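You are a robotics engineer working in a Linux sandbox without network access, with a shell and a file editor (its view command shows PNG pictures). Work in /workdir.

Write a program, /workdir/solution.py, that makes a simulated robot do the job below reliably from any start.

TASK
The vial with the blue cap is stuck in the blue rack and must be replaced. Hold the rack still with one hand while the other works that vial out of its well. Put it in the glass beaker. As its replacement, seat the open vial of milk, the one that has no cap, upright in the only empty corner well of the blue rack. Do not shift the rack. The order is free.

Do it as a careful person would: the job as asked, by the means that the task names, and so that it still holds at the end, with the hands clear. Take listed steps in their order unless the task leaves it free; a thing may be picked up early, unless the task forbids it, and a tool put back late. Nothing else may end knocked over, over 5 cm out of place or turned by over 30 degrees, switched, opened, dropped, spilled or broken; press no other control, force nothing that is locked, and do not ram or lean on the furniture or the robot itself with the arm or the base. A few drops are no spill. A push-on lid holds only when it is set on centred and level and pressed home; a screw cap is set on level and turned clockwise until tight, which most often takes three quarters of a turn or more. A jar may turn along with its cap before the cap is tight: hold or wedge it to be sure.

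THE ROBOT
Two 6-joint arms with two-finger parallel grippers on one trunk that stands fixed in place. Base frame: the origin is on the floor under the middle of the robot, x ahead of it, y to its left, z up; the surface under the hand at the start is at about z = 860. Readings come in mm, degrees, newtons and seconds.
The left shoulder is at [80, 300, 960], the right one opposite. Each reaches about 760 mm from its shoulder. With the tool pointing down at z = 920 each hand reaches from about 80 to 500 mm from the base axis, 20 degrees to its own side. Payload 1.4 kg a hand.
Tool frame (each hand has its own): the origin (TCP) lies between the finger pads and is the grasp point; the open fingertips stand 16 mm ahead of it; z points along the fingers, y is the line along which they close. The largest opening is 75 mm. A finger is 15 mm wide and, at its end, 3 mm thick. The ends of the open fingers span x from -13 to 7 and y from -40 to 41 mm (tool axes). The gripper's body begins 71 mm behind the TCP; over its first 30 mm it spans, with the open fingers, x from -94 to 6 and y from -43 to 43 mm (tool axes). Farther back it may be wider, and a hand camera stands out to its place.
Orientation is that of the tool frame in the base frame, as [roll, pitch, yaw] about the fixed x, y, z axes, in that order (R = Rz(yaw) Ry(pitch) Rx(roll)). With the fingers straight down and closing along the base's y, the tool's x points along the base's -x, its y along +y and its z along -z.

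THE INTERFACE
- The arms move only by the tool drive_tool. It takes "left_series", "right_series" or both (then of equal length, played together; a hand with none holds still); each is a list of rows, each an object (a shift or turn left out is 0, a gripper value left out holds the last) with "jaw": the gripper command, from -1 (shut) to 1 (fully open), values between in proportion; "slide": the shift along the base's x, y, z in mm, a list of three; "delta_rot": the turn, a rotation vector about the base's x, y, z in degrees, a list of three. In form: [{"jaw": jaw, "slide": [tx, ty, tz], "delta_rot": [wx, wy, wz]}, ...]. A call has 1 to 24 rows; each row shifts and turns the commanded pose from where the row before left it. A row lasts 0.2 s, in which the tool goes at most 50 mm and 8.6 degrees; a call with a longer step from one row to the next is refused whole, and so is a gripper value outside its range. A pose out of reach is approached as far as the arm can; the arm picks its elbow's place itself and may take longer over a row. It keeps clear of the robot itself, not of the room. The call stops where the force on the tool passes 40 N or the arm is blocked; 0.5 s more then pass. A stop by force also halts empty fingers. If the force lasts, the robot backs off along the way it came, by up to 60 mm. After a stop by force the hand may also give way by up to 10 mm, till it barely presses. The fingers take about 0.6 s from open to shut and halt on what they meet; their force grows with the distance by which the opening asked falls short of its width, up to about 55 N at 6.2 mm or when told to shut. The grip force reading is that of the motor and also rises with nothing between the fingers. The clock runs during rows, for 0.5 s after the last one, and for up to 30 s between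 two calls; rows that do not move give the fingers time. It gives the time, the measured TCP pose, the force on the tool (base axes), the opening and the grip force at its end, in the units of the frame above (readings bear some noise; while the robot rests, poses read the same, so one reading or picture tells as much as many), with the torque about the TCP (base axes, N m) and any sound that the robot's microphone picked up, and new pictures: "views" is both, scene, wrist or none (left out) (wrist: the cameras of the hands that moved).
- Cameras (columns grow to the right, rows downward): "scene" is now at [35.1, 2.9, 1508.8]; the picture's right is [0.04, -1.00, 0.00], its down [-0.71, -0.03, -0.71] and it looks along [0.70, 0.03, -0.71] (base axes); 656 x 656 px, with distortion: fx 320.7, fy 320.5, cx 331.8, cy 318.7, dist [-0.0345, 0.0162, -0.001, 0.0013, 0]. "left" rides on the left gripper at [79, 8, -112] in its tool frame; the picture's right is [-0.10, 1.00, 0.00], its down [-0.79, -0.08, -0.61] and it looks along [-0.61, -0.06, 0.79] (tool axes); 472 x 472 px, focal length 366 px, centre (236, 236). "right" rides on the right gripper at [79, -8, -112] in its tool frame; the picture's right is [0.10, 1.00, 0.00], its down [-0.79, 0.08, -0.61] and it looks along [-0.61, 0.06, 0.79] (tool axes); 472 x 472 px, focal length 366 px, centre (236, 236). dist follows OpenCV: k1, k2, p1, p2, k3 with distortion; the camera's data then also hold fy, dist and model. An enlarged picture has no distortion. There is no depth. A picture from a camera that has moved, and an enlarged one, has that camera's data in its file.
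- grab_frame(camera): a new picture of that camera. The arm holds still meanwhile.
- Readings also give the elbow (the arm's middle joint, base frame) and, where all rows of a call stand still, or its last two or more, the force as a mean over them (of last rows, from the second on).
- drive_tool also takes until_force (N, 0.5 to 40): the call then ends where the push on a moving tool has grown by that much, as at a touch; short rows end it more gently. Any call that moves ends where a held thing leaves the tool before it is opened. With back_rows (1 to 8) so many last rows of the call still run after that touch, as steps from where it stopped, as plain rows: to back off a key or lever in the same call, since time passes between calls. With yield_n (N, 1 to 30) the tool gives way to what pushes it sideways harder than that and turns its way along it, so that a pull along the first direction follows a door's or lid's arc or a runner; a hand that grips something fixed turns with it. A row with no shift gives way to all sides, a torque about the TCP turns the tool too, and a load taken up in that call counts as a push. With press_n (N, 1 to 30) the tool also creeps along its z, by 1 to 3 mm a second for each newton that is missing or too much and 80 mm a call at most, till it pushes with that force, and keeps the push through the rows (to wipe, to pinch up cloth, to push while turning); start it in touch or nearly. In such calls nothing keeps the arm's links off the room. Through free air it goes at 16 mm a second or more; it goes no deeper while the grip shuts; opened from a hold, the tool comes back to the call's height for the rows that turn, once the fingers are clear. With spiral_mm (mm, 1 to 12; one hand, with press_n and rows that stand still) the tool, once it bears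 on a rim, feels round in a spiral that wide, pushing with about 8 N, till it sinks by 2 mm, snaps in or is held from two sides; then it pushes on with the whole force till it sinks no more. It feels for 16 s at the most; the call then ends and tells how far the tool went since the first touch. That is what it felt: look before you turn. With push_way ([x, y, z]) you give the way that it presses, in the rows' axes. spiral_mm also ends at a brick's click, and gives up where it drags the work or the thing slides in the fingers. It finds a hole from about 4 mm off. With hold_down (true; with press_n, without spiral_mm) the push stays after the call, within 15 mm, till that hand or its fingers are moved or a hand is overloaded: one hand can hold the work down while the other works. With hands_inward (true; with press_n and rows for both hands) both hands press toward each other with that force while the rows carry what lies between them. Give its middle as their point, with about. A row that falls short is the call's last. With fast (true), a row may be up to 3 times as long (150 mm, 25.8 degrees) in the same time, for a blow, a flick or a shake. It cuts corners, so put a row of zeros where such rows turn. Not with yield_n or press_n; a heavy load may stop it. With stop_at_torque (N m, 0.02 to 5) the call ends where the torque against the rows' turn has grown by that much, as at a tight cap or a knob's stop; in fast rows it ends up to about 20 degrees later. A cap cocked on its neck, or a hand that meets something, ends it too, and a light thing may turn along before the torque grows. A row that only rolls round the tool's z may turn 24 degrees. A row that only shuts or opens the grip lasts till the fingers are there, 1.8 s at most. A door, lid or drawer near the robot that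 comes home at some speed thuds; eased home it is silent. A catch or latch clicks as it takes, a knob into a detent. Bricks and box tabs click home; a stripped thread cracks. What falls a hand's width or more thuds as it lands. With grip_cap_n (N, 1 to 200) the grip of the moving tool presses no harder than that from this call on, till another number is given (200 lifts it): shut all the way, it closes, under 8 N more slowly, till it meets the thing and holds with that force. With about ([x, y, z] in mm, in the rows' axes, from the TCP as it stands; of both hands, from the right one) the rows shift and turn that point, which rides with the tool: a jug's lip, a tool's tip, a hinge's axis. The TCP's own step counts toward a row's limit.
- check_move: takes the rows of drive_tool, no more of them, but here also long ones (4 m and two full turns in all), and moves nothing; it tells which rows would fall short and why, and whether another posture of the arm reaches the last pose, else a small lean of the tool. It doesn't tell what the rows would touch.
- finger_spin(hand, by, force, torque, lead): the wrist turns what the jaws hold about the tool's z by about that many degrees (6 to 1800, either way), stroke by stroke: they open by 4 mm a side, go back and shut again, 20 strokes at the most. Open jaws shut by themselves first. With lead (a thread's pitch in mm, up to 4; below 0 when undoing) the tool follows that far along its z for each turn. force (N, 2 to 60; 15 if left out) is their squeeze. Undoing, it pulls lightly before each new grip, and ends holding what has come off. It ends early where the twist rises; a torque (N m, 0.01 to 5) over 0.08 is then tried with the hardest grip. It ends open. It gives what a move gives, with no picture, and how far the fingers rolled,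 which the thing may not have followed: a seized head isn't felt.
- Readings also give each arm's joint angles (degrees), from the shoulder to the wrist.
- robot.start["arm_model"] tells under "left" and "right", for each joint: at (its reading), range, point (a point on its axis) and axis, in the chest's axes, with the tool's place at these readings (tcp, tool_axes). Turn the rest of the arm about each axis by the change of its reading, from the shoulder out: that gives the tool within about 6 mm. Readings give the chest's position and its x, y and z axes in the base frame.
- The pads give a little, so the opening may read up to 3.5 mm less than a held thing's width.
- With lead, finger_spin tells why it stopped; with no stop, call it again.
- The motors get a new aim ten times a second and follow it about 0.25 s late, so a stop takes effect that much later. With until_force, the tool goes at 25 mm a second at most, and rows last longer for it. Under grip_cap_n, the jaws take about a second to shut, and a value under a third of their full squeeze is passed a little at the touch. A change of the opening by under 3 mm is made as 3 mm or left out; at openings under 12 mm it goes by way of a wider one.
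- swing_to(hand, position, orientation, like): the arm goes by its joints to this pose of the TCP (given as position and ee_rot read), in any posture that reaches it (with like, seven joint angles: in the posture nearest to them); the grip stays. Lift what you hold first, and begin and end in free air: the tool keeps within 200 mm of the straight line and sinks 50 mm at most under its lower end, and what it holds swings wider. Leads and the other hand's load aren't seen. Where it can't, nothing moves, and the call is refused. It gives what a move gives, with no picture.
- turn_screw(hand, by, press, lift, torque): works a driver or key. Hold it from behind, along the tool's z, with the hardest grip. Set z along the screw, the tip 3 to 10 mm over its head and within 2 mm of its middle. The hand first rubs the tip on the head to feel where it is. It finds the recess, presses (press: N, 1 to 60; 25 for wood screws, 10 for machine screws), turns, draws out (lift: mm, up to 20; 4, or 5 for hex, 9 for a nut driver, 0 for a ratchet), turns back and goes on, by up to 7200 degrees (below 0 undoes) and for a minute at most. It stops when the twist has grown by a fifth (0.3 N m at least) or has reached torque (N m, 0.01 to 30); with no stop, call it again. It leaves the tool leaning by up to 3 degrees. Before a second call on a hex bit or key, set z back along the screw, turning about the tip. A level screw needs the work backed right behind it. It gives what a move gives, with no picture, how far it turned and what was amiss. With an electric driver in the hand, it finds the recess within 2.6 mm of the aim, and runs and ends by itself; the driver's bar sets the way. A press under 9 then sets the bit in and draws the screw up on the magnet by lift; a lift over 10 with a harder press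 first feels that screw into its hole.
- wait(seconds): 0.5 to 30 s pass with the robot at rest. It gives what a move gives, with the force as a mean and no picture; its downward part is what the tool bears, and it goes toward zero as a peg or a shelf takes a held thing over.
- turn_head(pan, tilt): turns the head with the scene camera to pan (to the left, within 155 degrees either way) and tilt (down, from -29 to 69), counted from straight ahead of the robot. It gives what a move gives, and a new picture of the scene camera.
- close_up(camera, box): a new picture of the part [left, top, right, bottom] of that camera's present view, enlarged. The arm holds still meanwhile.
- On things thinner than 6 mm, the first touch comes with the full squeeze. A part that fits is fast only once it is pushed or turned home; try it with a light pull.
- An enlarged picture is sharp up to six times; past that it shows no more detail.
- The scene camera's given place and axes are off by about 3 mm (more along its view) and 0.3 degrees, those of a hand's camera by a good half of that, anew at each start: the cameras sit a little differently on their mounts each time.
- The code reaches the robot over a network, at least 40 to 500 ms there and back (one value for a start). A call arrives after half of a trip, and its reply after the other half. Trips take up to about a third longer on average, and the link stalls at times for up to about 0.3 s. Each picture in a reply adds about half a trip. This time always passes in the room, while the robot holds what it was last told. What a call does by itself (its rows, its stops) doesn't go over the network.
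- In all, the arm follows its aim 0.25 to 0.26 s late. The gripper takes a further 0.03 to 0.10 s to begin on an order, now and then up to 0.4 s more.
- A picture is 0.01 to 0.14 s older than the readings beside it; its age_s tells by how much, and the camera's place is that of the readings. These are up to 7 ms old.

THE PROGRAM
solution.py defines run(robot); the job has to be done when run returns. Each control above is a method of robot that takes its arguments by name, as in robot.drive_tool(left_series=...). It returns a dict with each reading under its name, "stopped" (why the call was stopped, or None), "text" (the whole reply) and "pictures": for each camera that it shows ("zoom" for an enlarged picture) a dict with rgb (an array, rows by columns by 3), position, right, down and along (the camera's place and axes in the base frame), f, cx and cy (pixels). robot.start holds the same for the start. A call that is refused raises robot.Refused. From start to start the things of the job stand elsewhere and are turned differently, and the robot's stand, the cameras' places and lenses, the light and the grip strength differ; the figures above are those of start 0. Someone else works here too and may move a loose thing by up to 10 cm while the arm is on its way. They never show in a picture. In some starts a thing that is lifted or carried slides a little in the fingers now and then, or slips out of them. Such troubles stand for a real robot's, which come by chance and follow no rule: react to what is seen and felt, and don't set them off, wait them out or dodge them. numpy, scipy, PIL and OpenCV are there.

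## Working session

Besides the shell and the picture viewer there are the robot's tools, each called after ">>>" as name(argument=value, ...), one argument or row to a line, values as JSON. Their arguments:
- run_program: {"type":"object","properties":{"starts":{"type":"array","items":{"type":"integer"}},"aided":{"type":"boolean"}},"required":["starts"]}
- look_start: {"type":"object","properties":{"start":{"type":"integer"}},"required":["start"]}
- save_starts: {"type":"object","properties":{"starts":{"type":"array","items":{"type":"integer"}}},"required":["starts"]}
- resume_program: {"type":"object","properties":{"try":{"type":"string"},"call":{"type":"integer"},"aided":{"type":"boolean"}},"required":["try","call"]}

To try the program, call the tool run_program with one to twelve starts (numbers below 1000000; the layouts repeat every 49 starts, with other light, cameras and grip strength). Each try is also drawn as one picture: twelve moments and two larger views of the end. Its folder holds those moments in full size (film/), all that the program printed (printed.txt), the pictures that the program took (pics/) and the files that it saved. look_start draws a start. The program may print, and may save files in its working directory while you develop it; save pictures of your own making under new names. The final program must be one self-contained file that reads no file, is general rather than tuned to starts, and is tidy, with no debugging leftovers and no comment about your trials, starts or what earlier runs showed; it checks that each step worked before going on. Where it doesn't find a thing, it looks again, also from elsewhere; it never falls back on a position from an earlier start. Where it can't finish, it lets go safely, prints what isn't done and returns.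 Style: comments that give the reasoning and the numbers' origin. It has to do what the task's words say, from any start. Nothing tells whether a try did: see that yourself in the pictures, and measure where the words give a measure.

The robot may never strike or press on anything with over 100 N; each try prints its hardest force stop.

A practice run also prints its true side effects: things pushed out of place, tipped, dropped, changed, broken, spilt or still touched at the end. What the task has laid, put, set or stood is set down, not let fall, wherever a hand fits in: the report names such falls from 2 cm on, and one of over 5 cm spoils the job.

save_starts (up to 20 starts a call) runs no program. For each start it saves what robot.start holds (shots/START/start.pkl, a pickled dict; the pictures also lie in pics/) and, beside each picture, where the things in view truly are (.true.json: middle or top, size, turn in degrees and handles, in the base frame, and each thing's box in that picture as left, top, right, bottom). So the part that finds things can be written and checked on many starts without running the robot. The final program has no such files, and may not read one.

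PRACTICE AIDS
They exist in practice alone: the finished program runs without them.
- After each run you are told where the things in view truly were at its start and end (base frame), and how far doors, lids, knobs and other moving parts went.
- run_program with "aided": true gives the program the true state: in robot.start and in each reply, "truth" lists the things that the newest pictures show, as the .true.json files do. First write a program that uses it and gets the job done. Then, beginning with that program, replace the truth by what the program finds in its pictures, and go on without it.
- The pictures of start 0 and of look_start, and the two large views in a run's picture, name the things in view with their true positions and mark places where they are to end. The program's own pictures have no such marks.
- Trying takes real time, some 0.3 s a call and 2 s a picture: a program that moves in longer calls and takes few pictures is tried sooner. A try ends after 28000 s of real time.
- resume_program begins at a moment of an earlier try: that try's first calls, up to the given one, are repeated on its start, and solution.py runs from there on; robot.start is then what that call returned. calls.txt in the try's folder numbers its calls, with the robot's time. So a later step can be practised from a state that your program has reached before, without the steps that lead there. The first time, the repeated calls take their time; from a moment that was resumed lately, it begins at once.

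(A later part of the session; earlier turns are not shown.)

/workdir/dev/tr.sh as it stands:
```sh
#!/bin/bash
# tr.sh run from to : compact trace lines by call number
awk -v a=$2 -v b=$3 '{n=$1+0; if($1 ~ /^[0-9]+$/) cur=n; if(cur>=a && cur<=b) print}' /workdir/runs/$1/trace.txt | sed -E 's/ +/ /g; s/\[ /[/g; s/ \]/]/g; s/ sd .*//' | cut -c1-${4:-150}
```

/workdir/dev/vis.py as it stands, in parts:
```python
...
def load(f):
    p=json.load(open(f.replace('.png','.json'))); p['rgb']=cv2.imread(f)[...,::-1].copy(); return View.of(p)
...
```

>>> run_program(
  starts=[1,5,7,9,10,20],
  aided=true,
)

```text
start 1: the program ran to its end; ended at 391 s after 186 calls; force stops 0; side effects: none; picture: runs/018_start1/film.png
truly, at the start (base frame, mm): sample rack middle [534.0, 210.0, 903.0], turned 108.0 degrees; lab beaker middle [594.0, -60.0, 907.0], turned -82.0 degrees; spare vial middle [518.0, -238.0, 898.0], turned 128.0 degrees; sample vial middle [447.0, 254.0, 923.0], turned -162.0 degrees; vial cap middle [447.0, 254.0, 958.0], turned -162.0 degrees; sample vial middle [461.0, 210.0, 923.0], turned -162.0 degrees; vial cap middle [461.0, 210.0, 958.0], turned -162.0 degrees; sample vial middle [476.0, 167.0, 923.0], turned -162.0 degrees; vial cap middle [476.0, 167.0, 958.0], turned -162.0 degrees; sample vial middle [490.0, 123.0, 923.0], turned -162.0 degrees; vial cap middle [490.0, 123.0, 958.0], turned -162.0 degrees; sample vial middle [504.0, 79.0, 923.0], turned -162.0 degrees; vial cap middle [504.0, 79.0, 958.0], turned -162.0 degrees; vial cap middle [592.0, 253.0, 958.0], turned -162.0 degrees; sample vial middle [519.0, 36.0, 923.0], turned -162.0 degrees; vial cap middle [519.0, 36.0, 958.0], turned -162.0 degrees
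truly, at the end (base frame, mm): sample rack middle [535.0, 210.0, 903.0], turned 108.0 degrees; spare vial middle [449.0, -30.0, 898.0], turned 160.0 degrees; lab beaker middle [594.0, -60.0, 907.0], turned -82.0 degrees; spare vial middle [554.0, 383.0, 923.0], turned 164.0 degrees; vial cap middle [420.0, 342.0, 958.0], turned -162.0 degrees; sample vial middle [420.0, 342.0, 923.0], turned -162.0 degrees; vial cap middle [434.0, 298.0, 958.0], turned -162.0 degrees; sample vial middle [434.0, 298.0, 923.0], turned -162.0 degrees; vial cap middle [448.0, 254.0, 958.0], turned -162.0 degrees; sample vial middle [448.0, 254.0, 923.0], turned -162.0 degrees; vial cap middle [462.0, 211.0, 958.0], turned -162.0 degrees; sample vial middle [462.0, 211.0, 923.0], turned -162.0 degrees; vial cap middle [476.0, 167.0, 958.0], turned -162.0 degrees; sample vial middle [476.0, 167.0, 923.0], turned -162.0 degrees; right bay front latch middle [692.0, 525.0, 984.0], turned to 90.0 degrees (shut 0.0, open 90.0); vial cap middle [490.0, 123.0, 958.0], turned -162.0 degrees
truly, parts that move: right bench drawer slides from 0 (shut) to 360 (open) mm: 0 at the start, 0 to 0 on the way, 0 at the end; mixer switch turns from 0 (shut) to 60 (open) degrees: 0 at the start, 0 to 0 on the way, 0 at the end; right bay front latch turns from 0 (shut) to 90 (open) degrees: 90 at the start, 90 to 90 on the way, 90 at the end; count button slides from 0 (shut) to 3 (open) mm: -0 at the start, -0 to -0 on the way, -0 at the end; mixer cup slides from 0 (shut) to 4 (open) mm: -0 at the start, -0 to -0 on the way, -0 at the end
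10> plan_routes L t44 a5 b80 s+0/+0 f0 c10 > R t50 a6 b79 s+0/+0 f14 c31
!! 23 STOPPED stopped in row 10 (right hand): the arm was blocked (hand on something outside); the commanded pose is now the measured one
the right hand was stopped: stopped in row 10 (right hand): the arm was blocked (hand on something outside); the commanded pose is now the measured on
31> plan_routes L t44 a5 b80 s+0/+0 f0 c10 > R t50 a6 b79 s+0/+0 f14 c31
!! 43 STOPPED stopped in row 10 (right hand): the arm was blocked (hand on something outside); the commanded pose is now the measured one
the right hand was stopped: stopped in row 10 (right hand): the arm was blocked (hand on something outside); the commanded pose is now the measured on
51> plan_routes L t44 a5 b80 s+0/+0 f0 c10 > R t50 a6 b79 s+0/+0 f14 c31
112> plan_routes R t50 a6 b79 s+0/+0 f14 c31
the blue vial is not where it was
120> plan_routes R t50 a6 b79 s+0/+0 f14 c31
the blue vial is not where it was
126> plan_routes R t50 a6 b79 s+0/+0 f14 c31
the blue vial is not where it was
132> plan_routes R t50 a6 b79 s+0/+0 f14 c31
the blue vial is not where it was
138> plan_routes L t65 a7 b70 s+0/-20 f14 c46
!! 177 rack moved [1. 0. 0.] 0.0

start 5: the program ran to its end; ended at 399 s after 183 calls; force stops 0; side effects: none; picture: runs/018_start5/film.png
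truly, at the start (base frame, mm): sample rack middle [711.0, 167.0, 903.0], turned 180.0 degrees; lab beaker middle [571.0, -247.0, 907.0], turned -126.0 degrees; spare vial middle [507.0, -89.0, 898.0], turned 70.0 degrees; tray 5 rack front left well top [550.0, 237.0, 885.0], turned 180.0 degrees; sample vial middle [550.0, 99.0, 923.0], turned -90.0 degrees; vial cap middle [550.0, 99.0, 958.0], turned -90.0 degrees; vial cap middle [596.0, 99.0, 958.0], turned -90.0 degrees; vial cap middle [688.0, 236.0, 958.0], turned -90.0 degrees; vial cap middle [642.0, 98.0, 958.0], turned -90.0 degrees; right bench drawer middle [602.0, -63.0, 718.0], slid to 0.0 (shut 0.0, open 360.0); vial cap middle [688.0, 98.0, 958.0], turned -90.0 degrees; mixer switch middle [748.0, -140.0, 896.0], turned to 0.0 degrees (shut 0.0, open 60.0); count button middle [778.0, 345.0, 932.0], slid to -0.0 (shut 0.0, open 3.0); vial cap middle [734.0, 98.0, 958.0], turned -90.0 degrees; right bay front latch middle [742.0, 525.0, 984.0], turned to 90.0 degrees (shut 0.0, open 90.0); vortex mixer plug middle [828.0, -368.0, 935.0], turned 180.0 degrees
truly, at the end (base frame, mm): sample rack middle [711.0, 167.0, 903.0], turned 180.0 degrees; spare vial middle [498.0, -5.0, 898.0], turned -119.0 degrees; lab beaker middle [571.0, -247.0, 907.0], turned -126.0 degrees; spare vial middle [553.0, 235.0, 923.0], turned 105.0 degrees
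truly, parts that move: right bench drawer slides from 0 (shut) to 360 (open) mm: 0 at the start, 0 to 0 on the way, 0 at the end; mixer switch turns from 0 (shut) to 60 (open) degrees: 0 at the start, 0 to 0 on the way, 0 at the end; count button slides from 0 (shut) to 3 (open) mm: -0 at the start, -0 to -0 on the way, -0 at the end; right bay front latch turns from 0 (shut) to 90 (open) degrees: 90 at the start, 90 to 90 on the way, 90 at the end
10> plan_routes L t52 a6 b79 s+0/+0 f0 c25 > R t46 a5 b80 s+0/+0 f14 c21
68> plan_routes R t46 a5 b80 s+0/+0 f14 c21
the blue vial is not where it was
74> plan_routes R t46 a5 b80 s+0/+0 f14 c21
the blue vial is not where it was
89> plan_routes R t46 a5 b80 s+0/+0 f14 c21
the blue vial is not where it was
95> plan_routes R t46 a5 b80 s+0/+0 f14 c21
the blue vial is not where it was
101> plan_routes R t46 a5 b80 s+0/+0 f14 c21
the blue vial is not where it was
107> plan_routes R t46 a5 b80 s+0/+0 f14 c21
the blue vial is not where it was
113> plan_routes L t54 a6 b72 s-10/+0 f14 c25
!! 127 STOPPED stopped in row 5 (left hand): the held thing left the tool; the commanded pose is now the measured one
the left hand was stopped: stopped in row 5 (left hand): the held thing left the tool; the commanded pose is now the measured one
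132> plan_routes L t52 a6 b72 s-10/+0 f14 c25

start 7: the program ran to its end; ended at 277 s after 148 calls; force stops 0; side effects: none; picture: runs/018_start7/film.png
truly, at the start (base frame, mm): sample rack middle [557.0, 199.0, 903.0], turned -93.0 degrees; lab beaker middle [685.0, -290.0, 907.0], turned -58.0 degrees; spare vial middle [583.0, -105.0, 898.0], turned -67.0 degrees; vial cap middle [487.0, 180.0, 958.0], turned -3.0 degrees; sample vial middle [630.0, 264.0, 923.0], turned -3.0 degrees; sample vial middle [633.0, 310.0, 923.0], turned -3.0 degrees; sample vial middle [627.0, 218.0, 923.0], turned -3.0 degrees; vial cap middle [630.0, 264.0, 958.0], turned -3.0 degrees; vial cap middle [633.0, 310.0, 958.0], turned -3.0 degrees; sample vial middle [635.0, 356.0, 923.0], turned -3.0 degrees; vial cap middle [627.0, 218.0, 958.0], turned -3.0 degrees; vial cap middle [635.0, 356.0, 958.0], turned -3.0 degrees; sample vial middle [625.0, 172.0, 923.0], turned -3.0 degrees; vial cap middle [625.0, 172.0, 958.0], turned -3.0 degrees; right bench drawer middle [602.0, -63.0, 718.0], slid to 0.0 (shut 0.0, open 360.0); sample vial middle [622.0, 126.0, 923.0], turned -3.0 degrees
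truly, at the end (base frame, mm): sample rack middle [556.0, 198.0, 903.0], turned -94.0 degrees; lab beaker middle [683.0, -294.0, 907.0], turned -59.0 degrees; spare vial middle [478.0, 42.0, 923.0], turned -25.0 degrees; vial cap middle [497.0, 363.0, 958.0], turned -4.0 degrees; sample vial middle [497.0, 363.0, 923.0], turned -4.0 degrees; vial cap middle [635.0, 355.0, 958.0], turned -3.0 degrees; sample vial middle [635.0, 355.0, 923.0], turned -3.0 degrees; vial cap middle [632.0, 309.0, 958.0], turned -3.0 degrees; sample vial middle [632.0, 309.0, 923.0], turned -3.0 degrees; vial cap middle [629.0, 263.0, 958.0], turned -3.0 degrees; sample vial middle [629.0, 263.0, 923.0], turned -3.0 degrees; vial cap middle [626.0, 217.0, 958.0], turned -3.0 degrees; vial cap middle [683.0, -295.0, 937.0], turned -62.0 degrees
truly, parts that move: right bench drawer slides from 0 (shut) to 360 (open) mm: 0 at the start, 0 to 0 on the way, 0 at the end; mixer switch turns from 0 (shut) to 60 (open) degrees: 0 at the start, 0 to 0 on the way, 0 at the end; mixer cup slides from 0 (shut) to 4 (open) mm: -0 at the start, -0 to -0 on the way, -0 at the end; kitchen scale tare button slides from 0 (shut) to 2 (open) mm: -0 at the start, -0 to -0 on the way, -0 at the end
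10> plan_routes R t59 a6 b78 s+10/+0 f18 c57
!! 59 beaker moved [ 0. -3.  0.]
!! 60 beaker moved [-2. -1.  0.]
65> plan_routes R t48 a5 b68 s+0/+0 f14 c14
!! 104 STOPPED stopped in row 6 (right hand): the arm was blocked; the commanded pose is now the measured one
the right hand was stopped: stopped in row 6 (right hand): the arm was blocked; the commanded pose is now the measured one
109> plan_routes R t48 a1 b70 s+0/+0 f14 c8
!! 144 rack moved [-1. -1.  0.] -1.0

start 9: the program ran to its end; ended at 269 s after 147 calls; force stops 0; side effects: none; picture: runs/018_start9/film.png
truly, at the start (base frame, mm): sample rack middle [498.0, 207.0, 903.0], turned -73.0 degrees; lab beaker middle [457.0, -96.0, 907.0], turned 162.0 degrees; spare vial middle [505.0, -285.0, 898.0], turned 151.0 degrees; vial cap middle [386.0, 341.0, 958.0], turned 17.0 degrees; sample vial middle [386.0, 341.0, 923.0], turned 17.0 degrees; mixer switch middle [648.0, -140.0, 896.0], turned to 0.0 degrees (shut 0.0, open 60.0); vial cap middle [518.0, 381.0, 958.0], turned 17.0 degrees; right bench drawer middle [502.0, -63.0, 718.0], slid to 0.0 (shut 0.0, open 360.0); sample vial middle [518.0, 381.0, 923.0], turned 17.0 degrees; vial cap middle [531.0, 337.0, 958.0], turned 17.0 degrees; sample vial middle [531.0, 337.0, 923.0], turned 17.0 degrees; vortex mixer plug middle [728.0, -368.0, 935.0], turned 180.0 degrees; vortex mixer cord middle [743.0, -277.0, 870.0]; vial cap middle [544.0, 293.0, 958.0], turned 17.0 degrees; vial cap middle [439.0, 165.0, 958.0], turned 17.0 degrees; sample vial middle [544.0, 293.0, 923.0], turned 17.0 degrees
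truly, at the end (base frame, mm): sample rack middle [498.0, 207.0, 903.0], turned -73.0 degrees; lab beaker middle [445.0, -82.0, 907.0], turned 163.0 degrees; spare vial middle [480.0, 32.0, 923.0], turned -163.0 degrees; vial cap middle [386.0, 341.0, 958.0], turned 17.0 degrees; sample vial middle [386.0, 341.0, 923.0], turned 17.0 degrees; vial cap middle [518.0, 381.0, 958.0], turned 17.0 degrees; sample vial middle [518.0, 381.0, 923.0], turned 17.0 degrees; vial cap middle [531.0, 337.0, 958.0], turned 17.0 degrees; sample vial middle [531.0, 337.0, 923.0], turned 17.0 degrees; vial cap middle [544.0, 293.0, 958.0], turned 17.0 degrees; sample vial middle [544.0, 293.0, 923.0], turned 17.0 degrees; right bay front latch middle [642.0, 525.0, 984.0], turned to 90.0 degrees (shut 0.0, open 90.0); vial cap middle [557.0, 249.0, 958.0], turned 17.0 degrees; sample vial middle [557.0, 249.0, 923.0], turned 17.0 degrees; vial cap middle [571.0, 205.0, 958.0], turned 17.0 degrees; sample vial middle [571.0, 205.0, 923.0], turned 17.0 degrees
truly, parts that move: mixer switch turns from 0 (shut) to 60 (open) degrees: 0 at the start, 0 to 0 on the way, 0 at the end; right bench drawer slides from 0 (shut) to 360 (open) mm: 0 at the start, 0 to 0 on the way, 0 at the end; right bay front latch turns from 0 (shut) to 90 (open) degrees: 90 at the start, 90 to 90 on the way, 90 at the end; mixer cup slides from 0 (shut) to 4 (open) mm: -0 at the start, -0 to -0 on the way, -0 at the end
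10> plan_routes L t46 a5 b80 s+0/+0 f14 c30
!! 61 beaker moved [-12.  13.  -1.]
67> plan_routes R t48 a5 b68 s+0/+0 f14 c13
!! 107 STOPPED stopped in row 6 (right hand): the arm was blocked; the commanded pose is now the measured one
the right hand was stopped: stopped in row 6 (right hand): the arm was blocked; the commanded pose is now the measured one
112> plan_routes R t47 a0 b68 s+0/+0 f14 c9

start 10: the program ran to its end; ended at 616 s after 294 calls; force stops 0; side effects: none; picture: runs/018_start10/film.png
truly, at the start (base frame, mm): sample rack middle [542.0, 160.0, 903.0], turned 180.0 degrees; lab beaker middle [527.0, -261.0, 907.0], turned -175.0 degrees; spare vial middle [548.0, -54.0, 898.0], turned -30.0 degrees; vial cap middle [519.0, 229.0, 958.0], turned -90.0 degrees; sample vial middle [381.0, 91.0, 923.0], turned -90.0 degrees; vial cap middle [381.0, 91.0, 958.0], turned -90.0 degrees; vial cap middle [427.0, 91.0, 958.0], turned -90.0 degrees; vial cap middle [473.0, 91.0, 958.0], turned -90.0 degrees; middle bench drawer middle [552.0, 650.0, 718.0], slid to 0.0 (shut 0.0, open 360.0); right bay front latch middle [692.0, 525.0, 984.0], turned to 90.0 degrees (shut 0.0, open 90.0); vial cap middle [519.0, 91.0, 958.0], turned -90.0 degrees; count button middle [728.0, 345.0, 932.0], slid to -0.0 (shut 0.0, open 3.0); sample vial middle [703.0, 229.0, 923.0], turned -90.0 degrees; vial cap middle [565.0, 91.0, 958.0], turned -90.0 degrees; vial cap middle [703.0, 229.0, 958.0], turned -90.0 degrees; right bench drawer middle [552.0, -63.0, 718.0], slid to 0.0 (shut 0.0, open 360.0)
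truly, at the end (base frame, mm): sample rack middle [543.0, 160.0, 903.0], turned 180.0 degrees; lab beaker middle [527.0, -261.0, 907.0], turned -175.0 degrees; spare vial middle [548.0, -54.0, 898.0], turned -30.0 degrees; vial cap middle [610.0, 91.0, 958.0], turned -90.0 degrees; vial cap middle [473.0, 91.0, 958.0], turned -89.0 degrees; sample vial middle [473.0, 91.0, 923.0], turned -89.0 degrees; vial cap middle [656.0, 91.0, 958.0], turned -90.0 degrees; sample vial middle [656.0, 91.0, 923.0], turned -90.0 degrees; mixer switch middle [698.0, -140.0, 896.0], turned to 0.0 degrees (shut 0.0, open 60.0); vial cap middle [429.0, 91.0, 958.0], turned -90.0 degrees; sample vial middle [429.0, 91.0, 923.0], turned -90.0 degrees; vial cap middle [702.0, 91.0, 958.0], turned -89.0 degrees; sample vial middle [702.0, 91.0, 923.0], turned -89.0 degrees; vial cap middle [383.0, 92.0, 958.0], turned -90.0 degrees; sample vial middle [383.0, 92.0, 923.0], turned -90.0 degrees; right bench drawer middle [552.0, -63.0, 718.0], slid to 0.0 (shut 0.0, open 360.0)
truly, parts that move: middle bench drawer slides from 0 (shut) to 360 (open) mm: 0 at the start, 0 to 0 on the way, 0 at the end; right bay front latch turns from 0 (shut) to 90 (open) degrees: 90 at the start, 90 to 90 on the way, 90 at the end; count button slides from 0 (shut) to 3 (open) mm: -0 at the start, -0 to -0 on the way, -0 at the end; right bench drawer slides from 0 (shut) to 360 (open) mm: 0 at the start, 0 to 0 on the way, 0 at the end; mixer switch turns from 0 (shut) to 60 (open) degrees: 0 at the start, 0 to 0 on the way, 0 at the end
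10> plan_routes L t48 a5 b79 s+0/+0 f0 c9 > R t36 a4 b81 s+0/+0 f14 c19
!! 26 rack moved [-8.  0.  4.] 0.0
the left hand's camera could not make out the rack
!! 34 rack moved [0. 0. 0.] 0.0
40> plan_routes L t48 a5 b79 s+0/+0 f0 c9 > R t36 a4 b81 s+0/+0 f14 c19
!! 52 rack moved [-8.  0.  4.] 0.0
the left hand's camera could not make out the rack
!! 60 rack moved [0. 0. 0.] 0.0
66> plan_routes L t48 a5 b79 s+0/+0 f0 c9 > R t36 a4 b81 s+0/+0 f14 c19
!! 79 rack moved [-8.  0.  4.] 0.0
!! 91 rack moved [-7.  0.  4.] 0.0
the fingers missed the blue vial
!! 101 rack moved [1. 0. 0.] 0.0
107> plan_routes L t48 a5 b79 s+0/+0 f0 c9 > R t36 a4 b81 s+0/+0 f14 c19
!! 120 rack moved [-7.  0.  4.] 0.0
the left hand's camera could not make out the rack
!! 128 rack moved [1. 0. 0.] 0.0
134> plan_routes L t48 a5 b79 s+0/+0 f0 c9 > R t36 a4 b81 s+0/+0 f14 c19
!! 147 rack moved [-7.  0.  4.] 0.0
the left hand's camera could not make out the rack
!! 155 rack moved [1. 0. 0.] 0.0
161> plan_routes L t48 a5 b79 s+0/+0 f0 c9 > R t36 a4 b81 s+0/+0 f14 c19
!! 173 rack moved [-7.  0.  4.] 0.0
the left hand's camera could not make out the rack
!! 181 rack moved [1. 0. 0.] 0.0
187> plan_routes L t48 a5 b79 s+0/+0 f0 c9 > R t36 a4 b81 s+0/+0 f14 c19
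!! 201 rack moved [-7.  0.  4.] 0.0
the left hand's camera could not make out the rack
!! 209 rack moved [1. 0. 0.] 0.0
215> plan_routes L t56 a6 b67 s+10/+0 f14 c23
the milk vial is not where it was
226> plan_routes L t56 a6 b67 s+10/+0 f14 c23
the milk vial is not where it was
237> plan_routes L t56 a6 b67 s+10/+0 f14 c23
the milk vial is not where it was
243> plan_routes L t56 a6 b67 s+10/+0 f14 c23
the milk vial is not where it was
254> plan_routes L t56 a6 b67 s+10/+0 f14 c23
the milk vial is not where it was
262> plan_routes L t56 a6 b67 s+10/+0 f14 c23
the milk vial is not where it was
274> plan_routes L t56 a6 b67 s+10/+0 f14 c23
the fingers missed the milk vial

start 20: the program ran to its end; ended at 213 s after 116 calls; force stops 0; side effects: none; picture: runs/018_start20/film.png
truly, at the start (base frame, mm): sample rack middle [569.0, 169.0, 903.0], turned -89.0 degrees; lab beaker middle [625.0, -255.0, 907.0], turned -61.0 degrees; spare vial middle [525.0, -174.0, 898.0], turned 161.0 degrees; tray 5 rack front left well top [502.0, 7.0, 885.0], turned -89.0 degrees; sample vial middle [498.0, 329.0, 923.0], turned 1.0 degrees; vial cap middle [498.0, 329.0, 958.0], turned 1.0 degrees; vial cap middle [500.0, 145.0, 958.0], turned 1.0 degrees; right bench drawer middle [552.0, -113.0, 718.0], slid to 0.0 (shut 0.0, open 360.0); mixer switch middle [698.0, -190.0, 896.0], turned to 0.0 degrees (shut 0.0, open 60.0); sample vial middle [637.0, 285.0, 923.0], turned 1.0 degrees; sample vial middle [636.0, 331.0, 923.0], turned 1.0 degrees; sample vial middle [637.0, 239.0, 923.0], turned 1.0 degrees; vial cap middle [637.0, 285.0, 958.0], turned 1.0 degrees; vial cap middle [636.0, 331.0, 958.0], turned 1.0 degrees; vial cap middle [637.0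, 239.0, 958.0], turned 1.0 degrees; sample vial middle [638.0, 193.0, 923.0], turned 1.0 degrees
truly, at the end (base frame, mm): sample rack middle [569.0, 169.0, 903.0], turned -89.0 degrees; spare vial middle [620.0, -258.0, 902.0], turned -62.0 degrees; lab beaker middle [625.0, -256.0, 907.0], turned -62.0 degrees; spare vial middle [500.0, 6.0, 923.0], turned -179.0 degrees; vial cap middle [498.0, 329.0, 958.0], turned 1.0 degrees; sample vial middle [498.0, 329.0, 923.0], turned 1.0 degrees; vial cap middle [636.0, 331.0, 958.0], turned 1.0 degrees; sample vial middle [636.0, 331.0, 923.0], turned 1.0 degrees; right bay front latch middle [692.0, 475.0, 984.0], turned to 90.0 degrees (shut 0.0, open 90.0); vial cap middle [637.0, 285.0, 958.0], turned 1.0 degrees; sample vial middle [637.0, 285.0, 923.0], turned 1.0 degrees; vial cap middle [620.0, -258.0, 937.0], turned -62.0 degrees; vial cap middle [637.0, 239.0, 958.0], turned 1.0 degrees; sample vial middle [637.0, 239.0, 923.0], turned 1.0 degrees
truly, parts that move: right bench drawer slides from 0 (shut) to 360 (open) mm: 0 at the start, 0 to 0 on the way, 0 at the end; mixer switch turns from 0 (shut) to 60 (open) degrees: 0 at the start, 0 to 0 on the way, 0 at the end; right bay front latch turns from 0 (shut) to 90 (open) degrees: 90 at the start, 90 to 90 on the way, 90 at the end; mixer cup slides from 0 (shut) to 4 (open) mm: -0 at the start, -0 to -0 on the way, -0 at the end
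10> plan_routes R t54 a6 b79 s+20/+0 f18 c53
67> plan_routes R t48 a5 b68 s+0/+0 f14 c14
```

```bash
cd /workdir; python -c "
import json;print(json.load(open('dev/edges.json')))"; dev/tr.sh 018_start10 10 27 150; echo; dev/tr.sh 018_start1 15 24 150;  dev/tr.sh 018_start1 56 66 150; echo; dev/tr.sh 018_start7 88 108 160
```

```text
{'0': 400, '1': 400, '2': 350, '3': 400, '4': 400, '5': 450, '6': 450, '7': 450, '8': 400, '9': 350, '10': 400, '11': 350, '12': 400, '13': 400, '14': 350, '15': 450, '16': 450, '17': 400, '18': 400, '19': 400, '20': 400, '21': 400, '22': 400, '23': 400, '24': 450, '25': 450, '26': 400, '27': 350, '28': 400, '29': 350, '30': 400, '31': 350, '33': 450, '34': 400, '35': 350, '36': 450, '37': 400, '38': 450, '39': 450, '40': 400, '41': 350, '42': 350, '43': 450, '44': 400, '45': 400, '46': 400, '47': 400, '48': 400}
 10 head TRUE beaker[530. -257.8] vial[551. -50.8 860.] t0
 find_milk [552.6 -52.5] 1.00
10> plan_routes L t48 a5 b79 s+0/+0 f0 c9 > R t36 a4 b81 s+0/+0 f14 c19
 12 20.6 R calibrate [395.9 92.1 1046.4] lag [1.7 -1.8 1.7] [0.2 -0.2 -0.3] F [1 0 0] gap 64.0 0
 13 view calibrate TRUE vial[522. 232.2 885.] t0 beaker[530. -257.8] vial[551. -50.8 860.] t0
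 13 learn right 301 err [4.5 -4.9 -13.6 -1.8 2.2 -1.6] change [4.5 -4.9 -13.6 -1.8 2.2 -1.6]
 14 25.1 R hold_rack [447. 154.3 998.] lag [0.9 -0.8 9.4] [0.6 -0.3 -0.3] F [0 0 1] gap 64.0 0
 15 view hold_rack TRUE vial[522. 232.2 885.] t0 beaker[530. -257.8] vial[551. -50.8 860.] t0
 15 learn right 0 err [5.8 -4.7 -16.6 -1.6 2.3 -1.3] change [0. 0. 0. 0. 0. 0.]
 16 27.7 R hold_rack [446.7 154.9 996.6] lag [0.6 -0.2 8.] [0.6 -0.4 -0.4] F [-1 -1 2] gap 0.0 41
 17 29.6 R hold_rack [445.9 154. 981.3] lag [0.4 -0.8 9.5] [0.8 -0.4 -0.4] F [0 0 2] gap 0.0 41
 18 31.5 R hold_rack [446.8 154.6 974.9] lag [1.4 -0.7 10.] [0.8 -0.4 -0.4] F [-1 0 2] gap 0.0 41
 19 32.9 R hold_rack [446.2 154.8 970.1] lag [1.4 -0.6 7.9] [0.8 -0.3 -0.5] F [-2 -2 2] gap 0.0 41
 20 34.8 R hold_rack [445.1 154.8 966.] lag [0.5 -0.7 9.9] [0.9 -0.3 -0.5] F [1 0 3] gap 0.0 41
 21 36.3 R hold_rack [445.6 154.7 962.7] lag [0.4 -0.8 10.1] [1. -0.3 -0.6] F [0 0 1] gap 0.0 40
 22 37.6 R hold_rack [445.8 154.1 956.6] lag [0.5 -1.5 5.2] [0.4 0.1 -0.5] F [-3 -4 0] gap 0.0 41
 23 38.9 R hold_rack [446.4 154.4 957.7] lag [0.9 -1.7 3.7] [0.3 0.3 -0.4] F [-2 -2 -1] gap 0.0 41
 24 40.2 R hold_rack [448. 155.2 959.7] lag [2.7 -1.4 3.8] [0.6 -0.1 -0.3] F [-1 -1 -2] gap 0.0 40
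 25 42.5 R hold_rack [446.2 156.1 956.7] lag [1. -0.4 8.8] [0.5 -0.2 -0.3] F [1 0 1] gap 0.0 40
!! 26 rack moved [-8. 0. 4.] 0.0
 26 45.2 R hold_rack [439.4 149.7 938.9] lag [19.4 23.6 67.] [9.5 -7.5 0.1] F [-1 -2 8] gap 0.0 40
 27 48.8 L calibrate [436.7 246. 1058.5] lag [-0.3 1.3 3.6] [-0. -0.2 0.1] F [-1 0 2] gap 64.0 0

 15 view hold_rack TRUE vial[597.3 255.3 885.] t0 beaker[599.3 -57.7] vial[523.3 -235.7 860.] t0
 15 learn right 84 err [2.7 9.3 3.7 -1.9 -3.6 1.3] change [0.1 0.4 0.7 -0.3 -0.2 0.1]
 16 29.1 R hold_rack [572.1 76.5 996.1] lag [-2.3 0.6 5.5] [0.3 -0.6 0.1] F [2 1 2] gap 0.0 42
 17 31.2 R hold_rack [574. 76.9 983.8] lag [-1.8 1.5 9.1] [0.3 -0.7 0.4] F [-2 -2 0] gap 0.0 42
 18 33.2 R hold_rack [573.9 76.8 976.8] lag [-2.1 2.3 10.] [0.2 -0.8 0.5] F [1 0 2] gap 0.0 42
 19 34.8 R hold_rack [574.2 76.5 973.5] lag [-2. 2.8 9.9] [0.2 -0.7 0.5] F [0 0 1] gap 0.0 42
 20 36.9 R hold_rack [574.7 75.8 967.2] lag [-1.7 2.7 11.2] [0.3 -0.8 0.4] F [1 1 2] gap 0.0 42
 21 38.6 R hold_rack [574.6 75.1 961.5] lag [-1.5 2.1 9.2] [0.2 -0.7 0.3] F [-1 0 1] gap 0.0 42
 22 41.0 R hold_rack [574.8 75.1 954.] lag [-1.3 2.1 9.6] [0.3 -0.9 0.3] F [1 1 2] gap 0.0 41
!! 23 STOPPED stopped in row 10 (right hand): the arm was blocked (hand on something outside); the commanded pose is now the measured one
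 23 44.4 R hold_rack [580. 79.2 957.7] lag [0. 0. 0.] [0. 0. 0.] F [0 1 1] gap 0.0 41
the right hand was stopped: stopped in row 10 (right hand): the arm was blocked (hand on something outside); the commanded pose is now the measured on
 24 45.9 L park [297.8 479.6 1080.4] lag [-1.8 -0.9 0.4] [0. 0.3 0.1] F [0 0 0] gap 75.0 0
 56 view hold_rack TRUE vial[597.3 255.3 885.] t0 beaker[599.3 -57.7] vial[523.3 -235.7 860.] t0
 56 learn right 70 err [3.6 8.3 3.2 -1.8 -3.8 1.3] change [0.1 -0. -0.1 -0. -0. -0.]
 57 117.9 R hold_rack [569.2 70.5 991.1] lag [-5.7 -4.5 1.4] [-1.2 1. 0.1] F [-2 -1 0] gap 0.0 42
 58 120.0 R hold_rack [572.8 75.1 977.] lag [-4.9 -3.8 -0.1] [-1.4 1.1 0.2] F [1 0 2] gap 0.0 42
 59 121.6 R hold_rack [574. 75.5 969.3] lag [-4.7 -3.6 -4.5] [-1.5 1.1 0.2] F [-2 -2 -1] gap 0.0 42
 60 123.4 R hold_rack [573.6 75.8 966.2] lag [-5.3 -3.4 -2.7] [-1.7 1.3 0.4] F [0 0 1] gap 0.0 41
 61 124.8 R hold_rack [573.5 76. 960.4] lag [-5.8 -3.1 -5.6] [-1.6 1.5 0.3] F [7 5 2] gap 0.0 42
 62 127.3 R hold_rack [573.3 75.8 954.3] lag [-5.9 -3.3 -3.7] [-1.6 1.4 0.2] F [1 1 2] gap 0.0 41
 63 130.1 R hold_rack [573.3 75.5 950.1] lag [30.7 22.9 76.5] [7.5 -11.3 0.4] F [-7 -4 7] gap 0.0 42
 64 134.6 L calibrate [536.8 261.2 985.9] lag [-5.7 1.1 0.5] [0.1 0.7 0.3] F [-7 2 -3] gap 64.0 0
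 65 view calibrate TRUE vial[597.3 255.3 885.] t0 beaker[599.3 -57.7] vial[523.3 -235.7 860.] t0
 65 learn left 222 err [1.9 4.8 -1.9 0.9 0.8 0.5] change [1.9 4.8 -1.9 0.9 0.8 0.5]
 66 138.3 L pull_out [567.3 259.4 992.5] lag [-1.1 1.5 -4.9] [0.5 0.9 0.3] F [7 -1 2] gap 64.0 0

 88 view seat TRUE beaker[678.1 -298.5] vial[478.1 39.5 947.] t1
 88 learn right 328 err [-3.4 1.3 2. -3.5 -4.4 1.8] change [0.4 -0.5 -0.3 -0. -0. -0.]
 89 fit milk [473.8 37.3 948.1] moved [0.2 0.2 -0.1] lean [-1. -0.5] 0.88 ERR [-5.3 0.7 1.1] tilt 1
 89 fit milk [476.9 40.5 946.8] moved [4.6 0.6 -1.5] lean [-0.5 -0.7] 0.83 ERR [-0.6 1. -0.2] tilt 1
 90 169.2 R seat [471.8 38.2 1018.] b[471.3 38. 948.2] lag [-1.6 -3.2 -8.4] [-0.5 0.6 -0.] F [1 0 0] gap 34.3 28
 91 170.5 R seat [472.2 38.9 1020.6] b[471.8 38.6 950.8] lag [-2.7 -3.3 -4.4] [-0.1 0.3 -0.] F [-4 -3 -3] gap 34.3 28
 92 172.0 R seat [474.2 39.7 1018.3] b[473.5 39.2 948.5] lag [-2. -2.7 -3.5] [0.1 0.3 -0.1] F [-4 -3 -3] gap 34.3 28
 93 173.9 R seat [474.7 40.1 1015.] b[473.7 39.3 945.3] lag [-1.5 -1.9 0.7] [0.1 0.5 -0.] F [1 0 1] gap 34.3 28
 94 175.9 R seat [476.1 40.2 1012.1] b[475.4 39.5 942.3] lag [0. -1. 3.] [0.3 0.3 -0.2] F [1 1 5] gap 34.3 28
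 95 177.4 R seat [475.4 40.3 1012.1] b[475.4 40.1 942.3] lag [0.5 -0.1 6.5] [0.9 -0.3 -0.2] F [5 3 6] gap 34.3 28
 96 179.3 R seat [475.8 41.2 1011.5] b[476.4 41.3 941.7] lag [1.8 1.5 14.4] [1.6 -1.2 0.1] F [2 2 6] gap 34.3 28
 97 181.2 R seat [476.7 41.8 1011.4] b[477.7 42.3 941.6] lag [3.7 3.4 22.5] [2.5 -2.4 0.2] F [-2 0 5] gap 34.3 29
 98 183.1 R seat [479.9 43.9 1010.6] b[481.9 45. 940.8] lag [8.6 7.2 29.8] [3.8 -4.2 0.3] F [-5 -4 2] gap 34.3 28
 99 view seat TRUE beaker[678.1 -298.5] vial[483.1 46.5 942.] t1
 99 learn right 316 err [-4.1 2.4 4.4 -3.2 -4.6 1.7] change [-0.4 0.9 2. 0.3 -0.1 0.1]
100 fit milk [482.3 47.4 942.] moved [1.1 0.6 -0.8] lean [-1.8 -0.4] 0.90 ERR [-1.2 1. -0.] tilt 1
100 fit milk [482. 47.2 941.8] moved [0.8 0.6 -1.] lean [-0.2 -0.3] 0.89 ERR [-0.5 1. -0.2] tilt 1
101 187.0 R seat [483.2 47.3 1010.8] b[488.6 51.9 940.5] lag [17.2 15.1 48.5] [6.3 -7.3 0.5] F [2 2 9] gap 34.3 28
102 188.9 R seat [484.4 48.2 1009.9] b[490.7 53.3 939.6] lag [25.7 22.5 66.3] [8.6 -10.2 0.6] F [0 1 11] gap 34.3 28
103 190.8 R seat [485.1 48. 1008.7] b[491.8 53.3 938.5] lag [34.4 29.5 83.3] [10.9 -13.2 0.7] F [-2 -2 13] gap 34.3 29
!! 104 STOPPED stopped in row 6 (right hand): the arm was blocked; the commanded pose is now the measured one
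104 193.3 R seat [487.1 51.2 1014.4] b[494.8 58. 944.5] lag [0. 0. 0.] [0. 0. 0.] F [-2 -1 -1] gap 34.3 28
the right hand was stopped: stopped in row 6 (right hand): the arm was blocked; the commanded pose is now the measured one
105 195.7 R withdraw [482.9 47.1 1051.1] b[488.9 52.3 980.9] lag [-4.4 -3.9 -6.3] [-1.2 1.4 0.1] F [-7 -5 -4] gap 34.3 28
107 205.0 R park [343. -517.1 1071.] b[342. -516.7 1000.3] lag [-0.1 -3.7 -9.] [0.8 2.1 0.3] F [1 0 0] gap 34.2 27
108 head TRUE beaker[678.1 -298.5] vial[339.1 -523.5 1002.] t10
```

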